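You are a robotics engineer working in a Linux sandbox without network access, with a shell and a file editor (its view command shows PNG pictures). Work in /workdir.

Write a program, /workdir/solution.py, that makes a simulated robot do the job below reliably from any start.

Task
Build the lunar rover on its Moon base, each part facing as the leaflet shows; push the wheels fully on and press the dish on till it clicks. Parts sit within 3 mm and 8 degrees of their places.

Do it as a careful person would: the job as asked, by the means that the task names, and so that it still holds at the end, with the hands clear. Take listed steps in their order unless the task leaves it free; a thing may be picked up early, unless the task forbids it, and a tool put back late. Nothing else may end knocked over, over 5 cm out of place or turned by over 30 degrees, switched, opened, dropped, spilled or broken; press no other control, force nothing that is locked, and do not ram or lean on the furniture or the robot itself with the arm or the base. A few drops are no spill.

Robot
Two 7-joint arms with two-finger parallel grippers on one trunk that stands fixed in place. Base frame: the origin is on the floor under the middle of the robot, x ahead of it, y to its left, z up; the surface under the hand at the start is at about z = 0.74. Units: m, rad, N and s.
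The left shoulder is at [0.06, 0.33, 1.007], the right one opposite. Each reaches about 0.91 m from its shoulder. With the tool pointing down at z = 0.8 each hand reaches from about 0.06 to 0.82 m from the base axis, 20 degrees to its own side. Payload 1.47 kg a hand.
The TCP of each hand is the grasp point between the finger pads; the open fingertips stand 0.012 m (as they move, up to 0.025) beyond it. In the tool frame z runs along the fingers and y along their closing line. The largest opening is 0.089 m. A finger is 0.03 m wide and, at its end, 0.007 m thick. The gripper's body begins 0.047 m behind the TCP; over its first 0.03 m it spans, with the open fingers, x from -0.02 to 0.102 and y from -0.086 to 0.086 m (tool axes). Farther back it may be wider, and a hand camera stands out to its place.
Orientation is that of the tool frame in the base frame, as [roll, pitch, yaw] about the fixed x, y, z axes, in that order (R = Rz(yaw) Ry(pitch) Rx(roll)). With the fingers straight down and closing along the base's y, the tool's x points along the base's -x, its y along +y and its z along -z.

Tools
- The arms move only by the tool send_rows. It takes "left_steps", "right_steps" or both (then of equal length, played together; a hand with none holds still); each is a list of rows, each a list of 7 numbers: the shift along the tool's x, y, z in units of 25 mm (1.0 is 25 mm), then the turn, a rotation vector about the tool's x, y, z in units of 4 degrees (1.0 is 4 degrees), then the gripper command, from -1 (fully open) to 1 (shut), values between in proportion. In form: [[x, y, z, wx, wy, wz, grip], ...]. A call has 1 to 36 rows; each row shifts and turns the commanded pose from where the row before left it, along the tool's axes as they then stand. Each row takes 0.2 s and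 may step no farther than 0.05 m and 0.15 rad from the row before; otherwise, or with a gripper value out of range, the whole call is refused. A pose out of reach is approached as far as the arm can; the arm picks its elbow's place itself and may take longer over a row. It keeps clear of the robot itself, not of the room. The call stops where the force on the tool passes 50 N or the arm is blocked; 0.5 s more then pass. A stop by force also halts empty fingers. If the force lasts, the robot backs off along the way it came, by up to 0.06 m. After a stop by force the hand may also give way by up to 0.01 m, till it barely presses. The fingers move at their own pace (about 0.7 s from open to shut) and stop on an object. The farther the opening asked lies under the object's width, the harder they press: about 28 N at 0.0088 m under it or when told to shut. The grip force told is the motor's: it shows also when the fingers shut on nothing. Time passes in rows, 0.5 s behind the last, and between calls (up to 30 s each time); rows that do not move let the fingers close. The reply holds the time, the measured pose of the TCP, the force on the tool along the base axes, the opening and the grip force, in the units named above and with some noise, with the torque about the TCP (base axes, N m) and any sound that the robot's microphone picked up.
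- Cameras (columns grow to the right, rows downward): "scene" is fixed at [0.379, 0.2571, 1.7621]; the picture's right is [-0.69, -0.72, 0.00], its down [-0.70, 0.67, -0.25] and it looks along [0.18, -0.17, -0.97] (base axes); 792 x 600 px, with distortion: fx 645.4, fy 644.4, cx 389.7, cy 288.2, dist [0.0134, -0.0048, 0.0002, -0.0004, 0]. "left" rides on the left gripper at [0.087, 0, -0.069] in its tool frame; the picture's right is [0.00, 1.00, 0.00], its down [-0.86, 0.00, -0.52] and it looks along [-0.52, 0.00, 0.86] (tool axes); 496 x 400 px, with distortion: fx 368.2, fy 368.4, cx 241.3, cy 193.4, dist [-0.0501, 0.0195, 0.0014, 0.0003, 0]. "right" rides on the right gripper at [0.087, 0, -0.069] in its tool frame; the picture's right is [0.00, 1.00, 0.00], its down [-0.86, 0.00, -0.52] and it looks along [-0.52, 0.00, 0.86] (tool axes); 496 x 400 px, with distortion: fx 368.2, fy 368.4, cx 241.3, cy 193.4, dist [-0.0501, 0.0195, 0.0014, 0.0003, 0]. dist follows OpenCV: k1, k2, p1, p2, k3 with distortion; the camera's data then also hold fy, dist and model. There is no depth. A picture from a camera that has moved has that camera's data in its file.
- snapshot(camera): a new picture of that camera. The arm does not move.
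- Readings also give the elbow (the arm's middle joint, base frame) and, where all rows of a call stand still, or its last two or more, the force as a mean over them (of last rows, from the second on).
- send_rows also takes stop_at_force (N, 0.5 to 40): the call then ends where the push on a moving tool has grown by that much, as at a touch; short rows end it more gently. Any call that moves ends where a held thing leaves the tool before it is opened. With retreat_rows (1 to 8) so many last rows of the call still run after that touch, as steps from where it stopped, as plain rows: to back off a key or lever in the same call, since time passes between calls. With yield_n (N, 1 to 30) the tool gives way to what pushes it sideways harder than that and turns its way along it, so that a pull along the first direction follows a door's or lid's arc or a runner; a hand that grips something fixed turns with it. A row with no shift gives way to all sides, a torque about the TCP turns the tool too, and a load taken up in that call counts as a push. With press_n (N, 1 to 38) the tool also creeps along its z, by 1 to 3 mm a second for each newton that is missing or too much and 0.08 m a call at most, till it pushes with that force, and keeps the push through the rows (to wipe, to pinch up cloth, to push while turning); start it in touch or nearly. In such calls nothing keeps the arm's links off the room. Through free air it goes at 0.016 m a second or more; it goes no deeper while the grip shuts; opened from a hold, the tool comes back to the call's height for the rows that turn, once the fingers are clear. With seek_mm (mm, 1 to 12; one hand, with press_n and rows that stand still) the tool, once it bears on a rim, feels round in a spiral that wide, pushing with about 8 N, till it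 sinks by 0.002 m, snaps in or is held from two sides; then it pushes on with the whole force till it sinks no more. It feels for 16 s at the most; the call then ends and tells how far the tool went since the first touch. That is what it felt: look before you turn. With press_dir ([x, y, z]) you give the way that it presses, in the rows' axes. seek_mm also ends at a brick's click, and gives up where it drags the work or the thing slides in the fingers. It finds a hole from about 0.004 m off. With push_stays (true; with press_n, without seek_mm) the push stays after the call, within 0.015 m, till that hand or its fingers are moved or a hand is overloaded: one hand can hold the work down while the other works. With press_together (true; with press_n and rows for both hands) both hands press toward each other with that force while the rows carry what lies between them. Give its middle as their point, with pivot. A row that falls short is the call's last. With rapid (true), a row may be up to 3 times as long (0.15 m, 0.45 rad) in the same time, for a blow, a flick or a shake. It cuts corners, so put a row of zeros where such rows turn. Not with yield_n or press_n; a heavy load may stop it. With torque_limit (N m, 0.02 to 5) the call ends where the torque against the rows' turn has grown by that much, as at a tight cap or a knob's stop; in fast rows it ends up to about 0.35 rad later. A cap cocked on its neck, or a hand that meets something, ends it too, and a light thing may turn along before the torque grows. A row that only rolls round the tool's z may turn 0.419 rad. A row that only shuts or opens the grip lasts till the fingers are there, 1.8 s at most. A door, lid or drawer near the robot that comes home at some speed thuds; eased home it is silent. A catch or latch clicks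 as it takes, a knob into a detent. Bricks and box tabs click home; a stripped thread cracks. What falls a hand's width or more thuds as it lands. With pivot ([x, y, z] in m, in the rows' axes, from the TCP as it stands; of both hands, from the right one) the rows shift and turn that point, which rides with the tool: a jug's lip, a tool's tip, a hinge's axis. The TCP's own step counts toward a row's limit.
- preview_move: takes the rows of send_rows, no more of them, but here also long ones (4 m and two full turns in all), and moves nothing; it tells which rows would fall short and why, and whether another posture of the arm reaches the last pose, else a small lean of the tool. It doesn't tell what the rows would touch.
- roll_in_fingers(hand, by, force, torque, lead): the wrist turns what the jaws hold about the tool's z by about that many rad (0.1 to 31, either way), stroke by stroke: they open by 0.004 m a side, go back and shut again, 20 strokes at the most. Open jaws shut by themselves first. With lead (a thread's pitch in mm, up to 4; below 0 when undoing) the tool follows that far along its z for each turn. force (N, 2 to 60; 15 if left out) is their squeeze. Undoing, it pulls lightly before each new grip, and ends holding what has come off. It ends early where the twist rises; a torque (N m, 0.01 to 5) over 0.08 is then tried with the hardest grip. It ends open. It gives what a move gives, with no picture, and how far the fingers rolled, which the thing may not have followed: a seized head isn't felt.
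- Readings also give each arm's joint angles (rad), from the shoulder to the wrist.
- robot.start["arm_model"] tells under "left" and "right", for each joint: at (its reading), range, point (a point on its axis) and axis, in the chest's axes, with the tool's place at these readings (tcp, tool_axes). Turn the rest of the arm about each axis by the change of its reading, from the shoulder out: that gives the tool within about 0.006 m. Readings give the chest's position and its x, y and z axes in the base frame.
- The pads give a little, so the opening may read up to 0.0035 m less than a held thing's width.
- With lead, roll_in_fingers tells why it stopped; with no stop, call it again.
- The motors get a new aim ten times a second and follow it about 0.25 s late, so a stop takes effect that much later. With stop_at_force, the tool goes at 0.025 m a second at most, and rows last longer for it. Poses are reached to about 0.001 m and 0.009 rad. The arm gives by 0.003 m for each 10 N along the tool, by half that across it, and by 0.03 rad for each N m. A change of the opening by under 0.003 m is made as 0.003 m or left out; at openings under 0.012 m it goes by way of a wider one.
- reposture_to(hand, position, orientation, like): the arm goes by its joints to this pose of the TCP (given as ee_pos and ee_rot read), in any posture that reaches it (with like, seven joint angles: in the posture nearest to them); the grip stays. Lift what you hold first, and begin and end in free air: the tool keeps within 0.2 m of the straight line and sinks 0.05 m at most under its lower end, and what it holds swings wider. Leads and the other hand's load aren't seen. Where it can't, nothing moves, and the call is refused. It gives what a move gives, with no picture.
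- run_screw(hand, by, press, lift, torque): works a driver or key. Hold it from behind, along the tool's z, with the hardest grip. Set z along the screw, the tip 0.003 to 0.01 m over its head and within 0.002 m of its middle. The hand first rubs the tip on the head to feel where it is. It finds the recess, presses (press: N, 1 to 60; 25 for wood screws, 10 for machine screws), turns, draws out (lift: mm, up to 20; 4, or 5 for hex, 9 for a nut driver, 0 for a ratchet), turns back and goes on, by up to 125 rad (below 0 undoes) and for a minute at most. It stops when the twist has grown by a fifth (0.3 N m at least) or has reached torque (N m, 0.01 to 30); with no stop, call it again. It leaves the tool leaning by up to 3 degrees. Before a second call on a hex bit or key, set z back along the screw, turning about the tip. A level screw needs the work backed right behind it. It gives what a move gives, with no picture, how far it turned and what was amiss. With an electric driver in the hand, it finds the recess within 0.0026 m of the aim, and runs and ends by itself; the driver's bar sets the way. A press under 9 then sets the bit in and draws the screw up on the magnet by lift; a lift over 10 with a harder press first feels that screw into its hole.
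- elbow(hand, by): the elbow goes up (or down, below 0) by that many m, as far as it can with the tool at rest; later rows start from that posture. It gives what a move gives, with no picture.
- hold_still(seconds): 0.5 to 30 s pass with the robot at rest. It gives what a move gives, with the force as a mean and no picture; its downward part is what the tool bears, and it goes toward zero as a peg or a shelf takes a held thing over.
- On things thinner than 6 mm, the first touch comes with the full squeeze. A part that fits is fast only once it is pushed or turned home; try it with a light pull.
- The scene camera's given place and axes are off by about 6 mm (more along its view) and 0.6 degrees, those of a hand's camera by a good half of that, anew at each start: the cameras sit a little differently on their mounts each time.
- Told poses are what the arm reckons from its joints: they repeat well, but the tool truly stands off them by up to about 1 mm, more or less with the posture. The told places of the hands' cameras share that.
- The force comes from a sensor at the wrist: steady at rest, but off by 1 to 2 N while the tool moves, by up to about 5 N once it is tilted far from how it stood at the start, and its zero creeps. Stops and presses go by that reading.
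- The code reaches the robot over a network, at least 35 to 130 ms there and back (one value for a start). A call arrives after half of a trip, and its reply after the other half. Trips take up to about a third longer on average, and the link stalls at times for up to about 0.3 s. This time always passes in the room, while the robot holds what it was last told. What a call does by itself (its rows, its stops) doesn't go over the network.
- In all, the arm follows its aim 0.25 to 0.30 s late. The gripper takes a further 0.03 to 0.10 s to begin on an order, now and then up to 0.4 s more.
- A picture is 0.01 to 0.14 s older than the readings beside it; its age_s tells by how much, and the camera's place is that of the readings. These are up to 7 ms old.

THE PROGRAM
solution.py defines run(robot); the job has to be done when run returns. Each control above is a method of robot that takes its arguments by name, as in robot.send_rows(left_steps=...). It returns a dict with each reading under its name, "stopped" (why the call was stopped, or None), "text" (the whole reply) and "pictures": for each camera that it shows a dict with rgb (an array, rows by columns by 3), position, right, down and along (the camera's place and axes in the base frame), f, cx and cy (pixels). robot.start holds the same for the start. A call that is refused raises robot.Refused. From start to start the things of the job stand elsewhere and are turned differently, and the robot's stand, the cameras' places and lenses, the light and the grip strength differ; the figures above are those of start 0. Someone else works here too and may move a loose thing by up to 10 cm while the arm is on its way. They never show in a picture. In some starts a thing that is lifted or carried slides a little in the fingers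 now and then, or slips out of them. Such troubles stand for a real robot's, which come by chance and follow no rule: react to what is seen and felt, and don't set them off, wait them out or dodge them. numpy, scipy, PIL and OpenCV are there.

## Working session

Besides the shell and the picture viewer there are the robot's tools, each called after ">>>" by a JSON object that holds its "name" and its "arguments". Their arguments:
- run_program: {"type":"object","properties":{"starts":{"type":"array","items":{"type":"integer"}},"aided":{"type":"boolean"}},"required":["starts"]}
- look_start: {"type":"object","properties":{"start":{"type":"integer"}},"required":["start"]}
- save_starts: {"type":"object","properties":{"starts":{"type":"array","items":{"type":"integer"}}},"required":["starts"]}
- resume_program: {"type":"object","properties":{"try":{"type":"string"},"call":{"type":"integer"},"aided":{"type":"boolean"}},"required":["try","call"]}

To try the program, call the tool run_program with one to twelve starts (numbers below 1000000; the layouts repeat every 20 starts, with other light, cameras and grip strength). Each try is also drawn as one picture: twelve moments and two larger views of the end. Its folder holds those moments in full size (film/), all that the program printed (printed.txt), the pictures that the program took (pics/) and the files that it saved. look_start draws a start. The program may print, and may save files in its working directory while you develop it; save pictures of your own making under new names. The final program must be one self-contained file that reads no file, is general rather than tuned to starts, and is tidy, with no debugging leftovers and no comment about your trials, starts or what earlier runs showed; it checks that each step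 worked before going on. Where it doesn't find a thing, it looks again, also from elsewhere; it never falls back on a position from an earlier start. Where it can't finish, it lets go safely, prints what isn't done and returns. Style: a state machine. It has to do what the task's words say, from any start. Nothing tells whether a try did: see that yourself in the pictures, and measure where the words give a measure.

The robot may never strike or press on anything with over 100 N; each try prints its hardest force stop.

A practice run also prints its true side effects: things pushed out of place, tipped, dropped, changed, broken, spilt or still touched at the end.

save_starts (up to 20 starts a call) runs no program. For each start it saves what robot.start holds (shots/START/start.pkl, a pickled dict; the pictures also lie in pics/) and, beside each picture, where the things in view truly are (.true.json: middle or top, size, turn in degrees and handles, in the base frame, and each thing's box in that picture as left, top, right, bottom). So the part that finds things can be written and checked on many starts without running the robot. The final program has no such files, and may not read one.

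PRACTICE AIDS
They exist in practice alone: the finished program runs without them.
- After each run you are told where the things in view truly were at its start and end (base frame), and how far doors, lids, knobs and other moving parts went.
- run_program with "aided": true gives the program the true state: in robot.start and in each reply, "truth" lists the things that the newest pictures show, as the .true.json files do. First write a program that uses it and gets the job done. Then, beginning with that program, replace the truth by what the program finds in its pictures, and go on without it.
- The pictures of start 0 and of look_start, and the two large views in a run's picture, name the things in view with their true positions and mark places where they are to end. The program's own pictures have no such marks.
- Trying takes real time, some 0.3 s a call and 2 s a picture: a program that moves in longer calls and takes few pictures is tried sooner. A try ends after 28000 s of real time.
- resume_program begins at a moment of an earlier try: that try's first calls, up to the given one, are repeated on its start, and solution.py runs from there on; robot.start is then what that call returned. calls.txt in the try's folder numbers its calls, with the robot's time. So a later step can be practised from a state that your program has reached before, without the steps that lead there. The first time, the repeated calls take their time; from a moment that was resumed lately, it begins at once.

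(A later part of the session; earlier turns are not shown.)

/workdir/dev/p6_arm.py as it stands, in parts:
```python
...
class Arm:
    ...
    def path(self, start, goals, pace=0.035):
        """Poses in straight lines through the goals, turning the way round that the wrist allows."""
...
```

```bash
cd /workdir; cat > /tmp/chk/sheet.py <<'EOF'
import sys,glob,cv2,numpy as np,os
run,lo,hi,out=sys.argv[1],int(sys.argv[2]),int(sys.argv[3]),sys.argv[4]
fs=sorted((int(os.path.basename(f).split('_')[0]),f) for f in glob.glob(f'runs/{run}/pics/*.png'))
fs=[(n,f) for n,f in fs if lo<=n<=hi]
ims=[]
for n,f in fs:
    im=cv2.resize(cv2.imread(f),(298,240)); cv2.putText(im,os.path.basename(f)[:-4],(4,16),0,0.5,(0,0,255),2); ims.append(im)
while len(ims)%6: ims.append(np.zeros_like(ims[0]))
cv2.imwrite(out,np.vstack([np.hstack(ims[i:i+6]) for i in range(0,len(ims),6)])); print(len(fs))
EOF
ls runs/036_start412/pics | grep png | tail -32 | tr '\n' ' '; echo; ls runs/037_start425/pics | grep png | sort -n | tr '\n' ' '
```

```text
607_left.png 613_left.png 618_left.png 625_left.png 629_left.png 642_left.png 655_right.png 661_right.png 668_right.png 672_right.png 685_right.png 693_right.png 698_right.png 711_left.png 716_left.png 722_left.png 728_left.png 739_right.png 744_right.png 750_right.png 756_right.png 762_right.png 767_right.png 773_right.png 778_right.png 783_right.png 790_right.png 794_right.png 806_right.png 814_right.png 877_left.png 891_right.png 
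000_left.png 000_right.png 000_scene.png 008_left.png 013_left.png 019_left.png 025_left.png 035_right.png 039_right.png 045_right.png 051_right.png 064_left.png 071_left.png 087_left.png 090_right.png 094_left.png 097_right.png 121_left.png 137_left.png 143_left.png 149_left.png 154_left.png 174_left.png 182_left.png 188_left.png 196_left.png 201_left.png 220_left.png 229_left.png 237_left.png 246_left.png 250_left.png 280_left.png 292_right.png 298_right.png 305_right.png 310_right.png 338_right.png 355_left.png 362_left.png 368_left.png 373_left.png 385_left.png 399_right.png 406_right.png 414_right.png 418_right.png 431_right.png 439_right.png 445_right.png 452_right.png 469_right.png 484_left.png 491_left.png 498_left.png 502_left.png 514_left.png 528_right.png 536_right.png 542_right.png 559_right.png 573_left.png 580_left.png 587_left.png 591_left.png 607_left.png 613_left.png 621_left.png 630_left.png 635_left.png 641_left.png 647_left.png 658_right.png 663_right.png 669_right.png 675_right.png 685_left.png 691_left.png 696_left.png 701_left.png 707_left.png 713_left.png 717_left.png 729_left.png 736_left.png 741_left.png 748_left.png 752_left.png 764_left.png 770_left.png 775_left.png 782_left.png 786_left.png 807_left.png 811_left.png 830_left.png 849_left.png 855_left.png 861_left.png 869_left.png 884_left.png 889_left.png 895_left.png 902_left.png 906_left.png 919_left.png 934_right.png 941_right.png 949_right.png 953_right.png 967_right.png 976_right.png 983_right.png 991_right.png 995_right.png 1006_right.png 1014_right.png 1080_left.png 1095_right.png 
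```

```bash
cd /workdir; grep -n -A14 '^def together' solution.py; python3 /tmp/chk/sheet.py 036_start412 739 794 /tmp/chk/a.png; python3 /tmp/chk/sheet.py 037_start425 600 870 /tmp/chk/b.png
```

```text
1244:def together(arms, goals, rows=1):
1245-    """Moves both hands at once by a little; tells whether a click was heard."""
1246-    steps = {f"{arm.name}_steps": [arm.row(np.eye(4), nudge(twist_of(inverse(arm.aim) @ goal) / rows))] * rows
1247-             for arm, goal in zip(arms, goals)}
1248-    reply = arms[0].robot.send_rows(**steps)
1249-    for arm, goal in zip(arms, goals):
1250-        arm.reply, arm.aim = reply, goal
1251-    return any(sound in str(reply.get("heard")) for sound in ("click", "snap"))
1252-
1253-
1254-def press_home(holder, presser):
1255-    """Presses harder step by step while the holder stays put and bears it; tells whether it clicked."""
1256-    arms, starts, clicked = (holder, presser), (holder.aim, presser.aim), False
1257-    level, lowest = shifted(holder.tool, EZ * MM), presser.tool[2, 3] - 7 * MM
1258-    for _ in range(50):
11
35
```

View /tmp/chk/a.png

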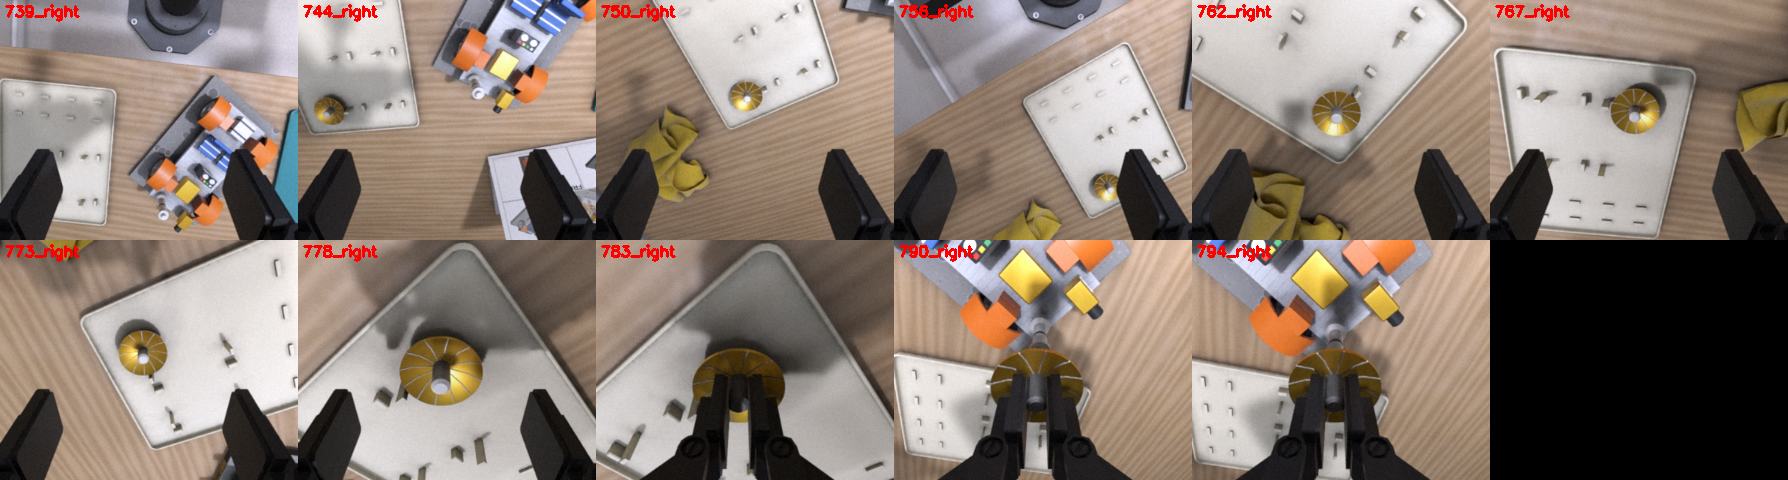

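View /tmp/chk/b.png

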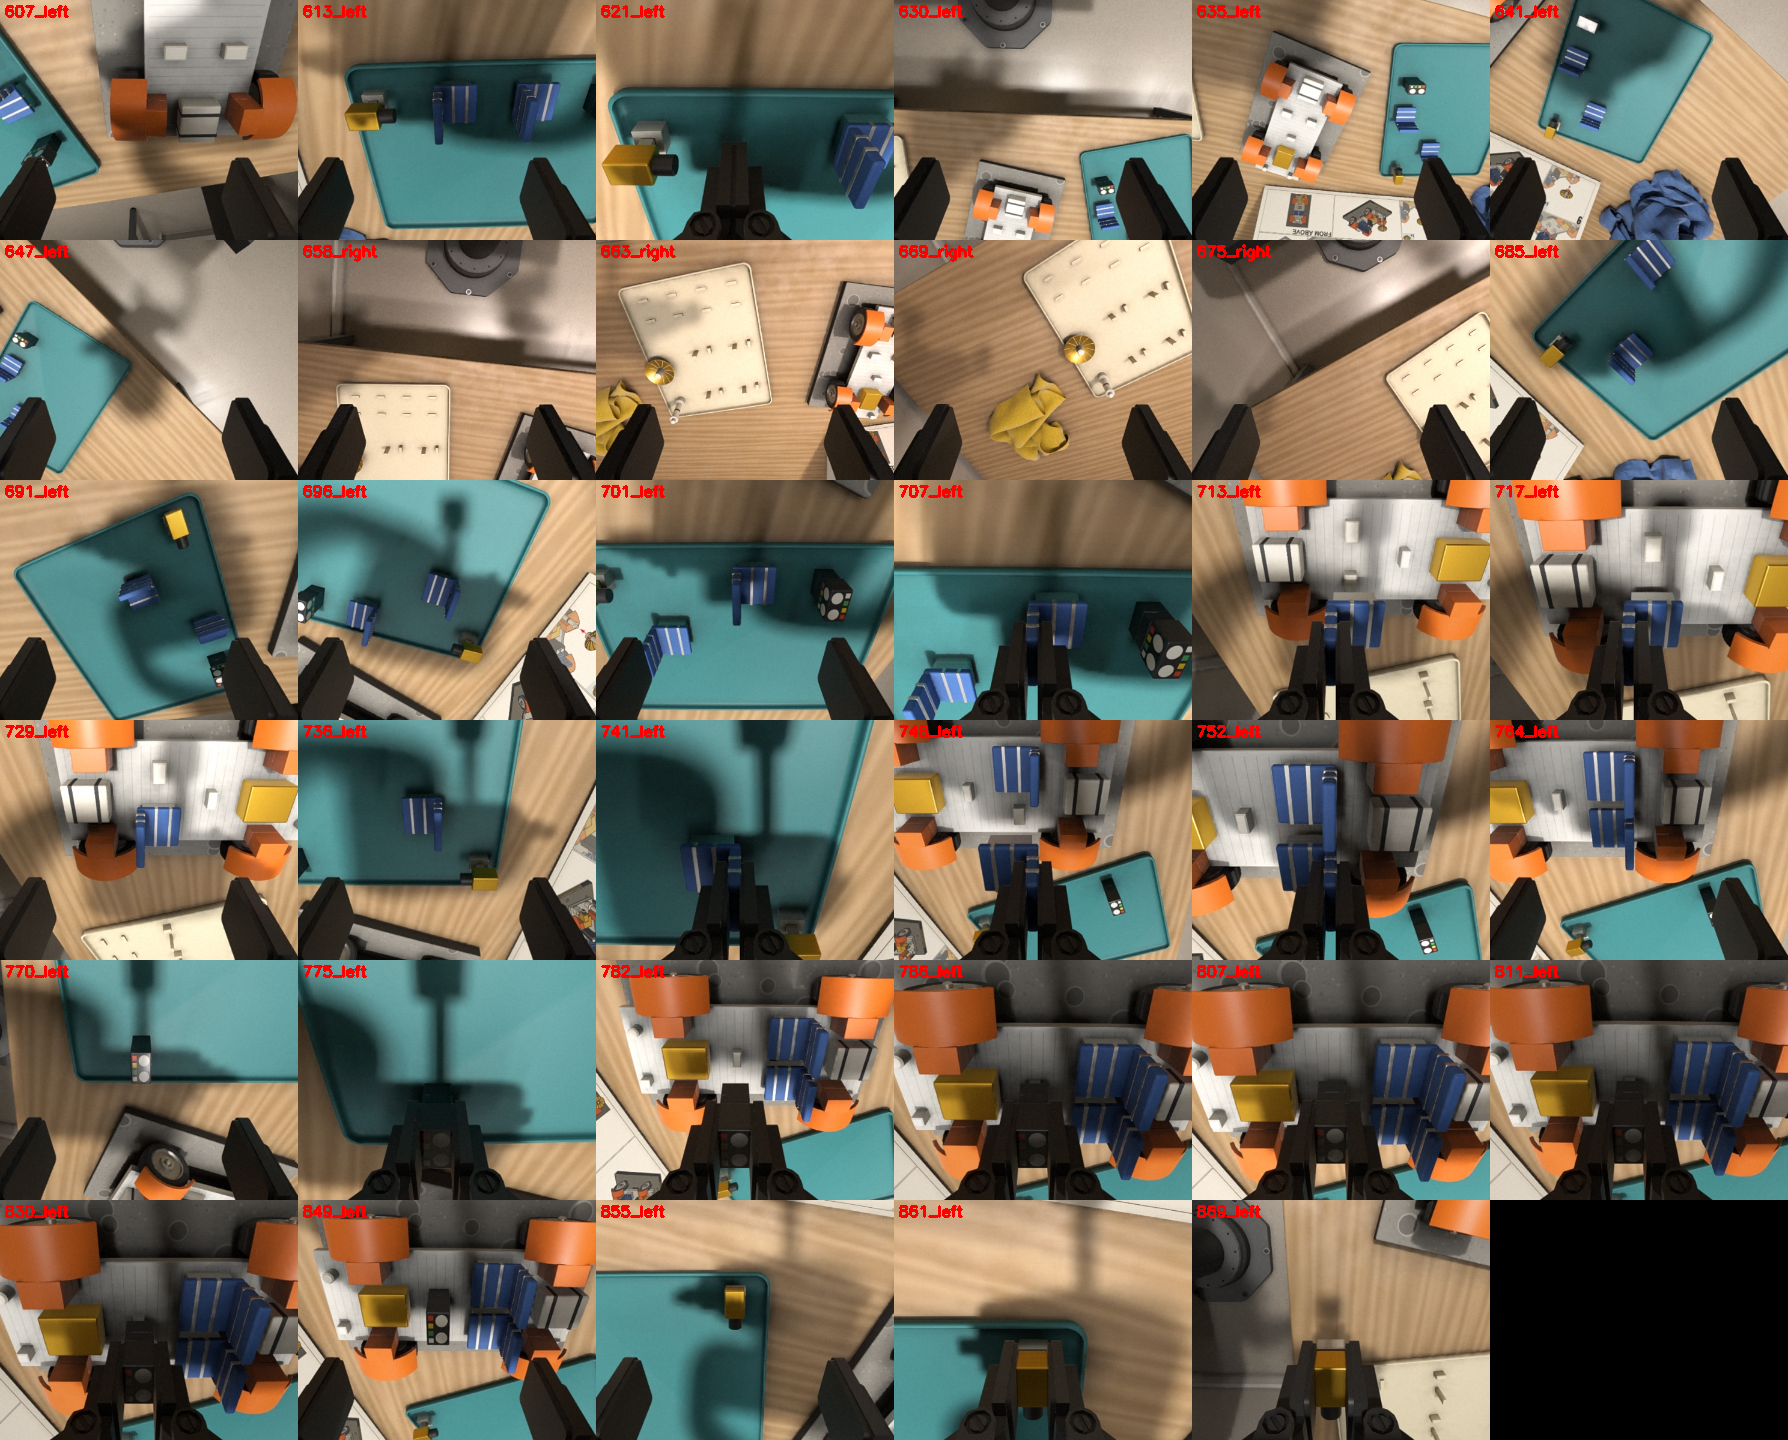

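```bash
cd /workdir; python3 /tmp/chk/sheet.py 036_start412 672 728 /tmp/chk/c.png; md5sum solution.py; grep -n -E "open\(|imread|imwrite|pickle|truth|np\.load" solution.py
```

```text
8
abaa446b05cd6f3510da8b6675a7d749  solution.py
```

View /tmp/chk/c.png

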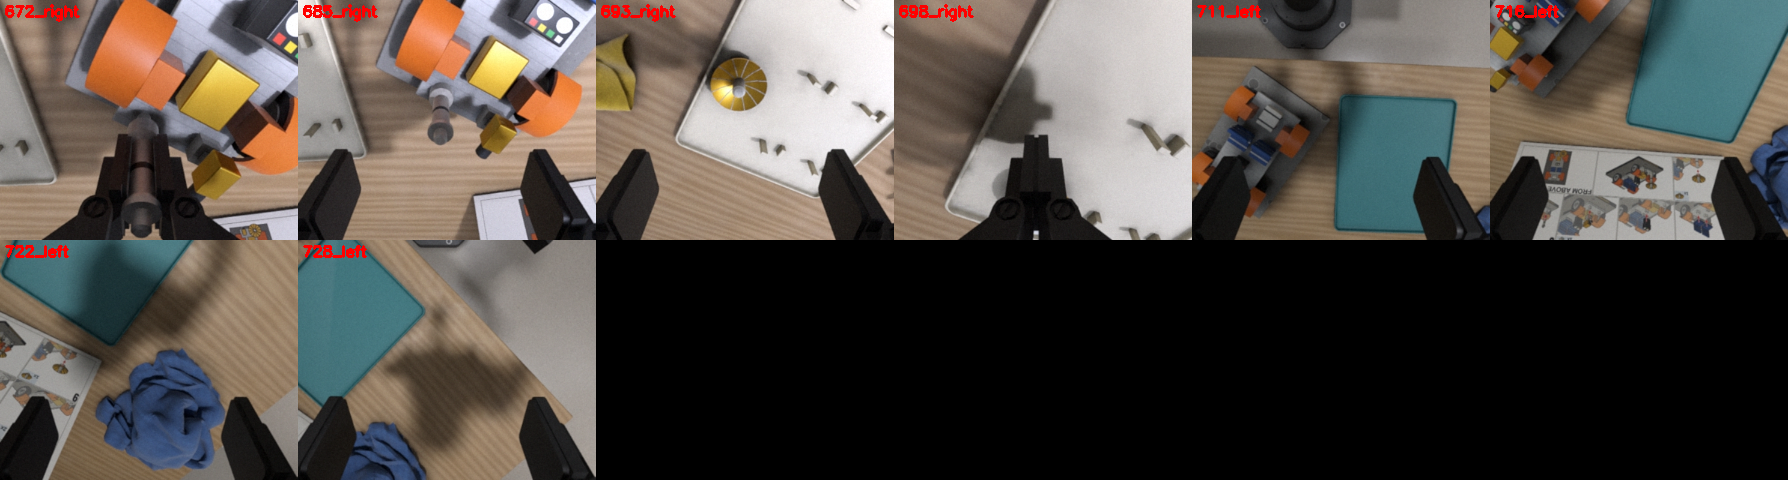

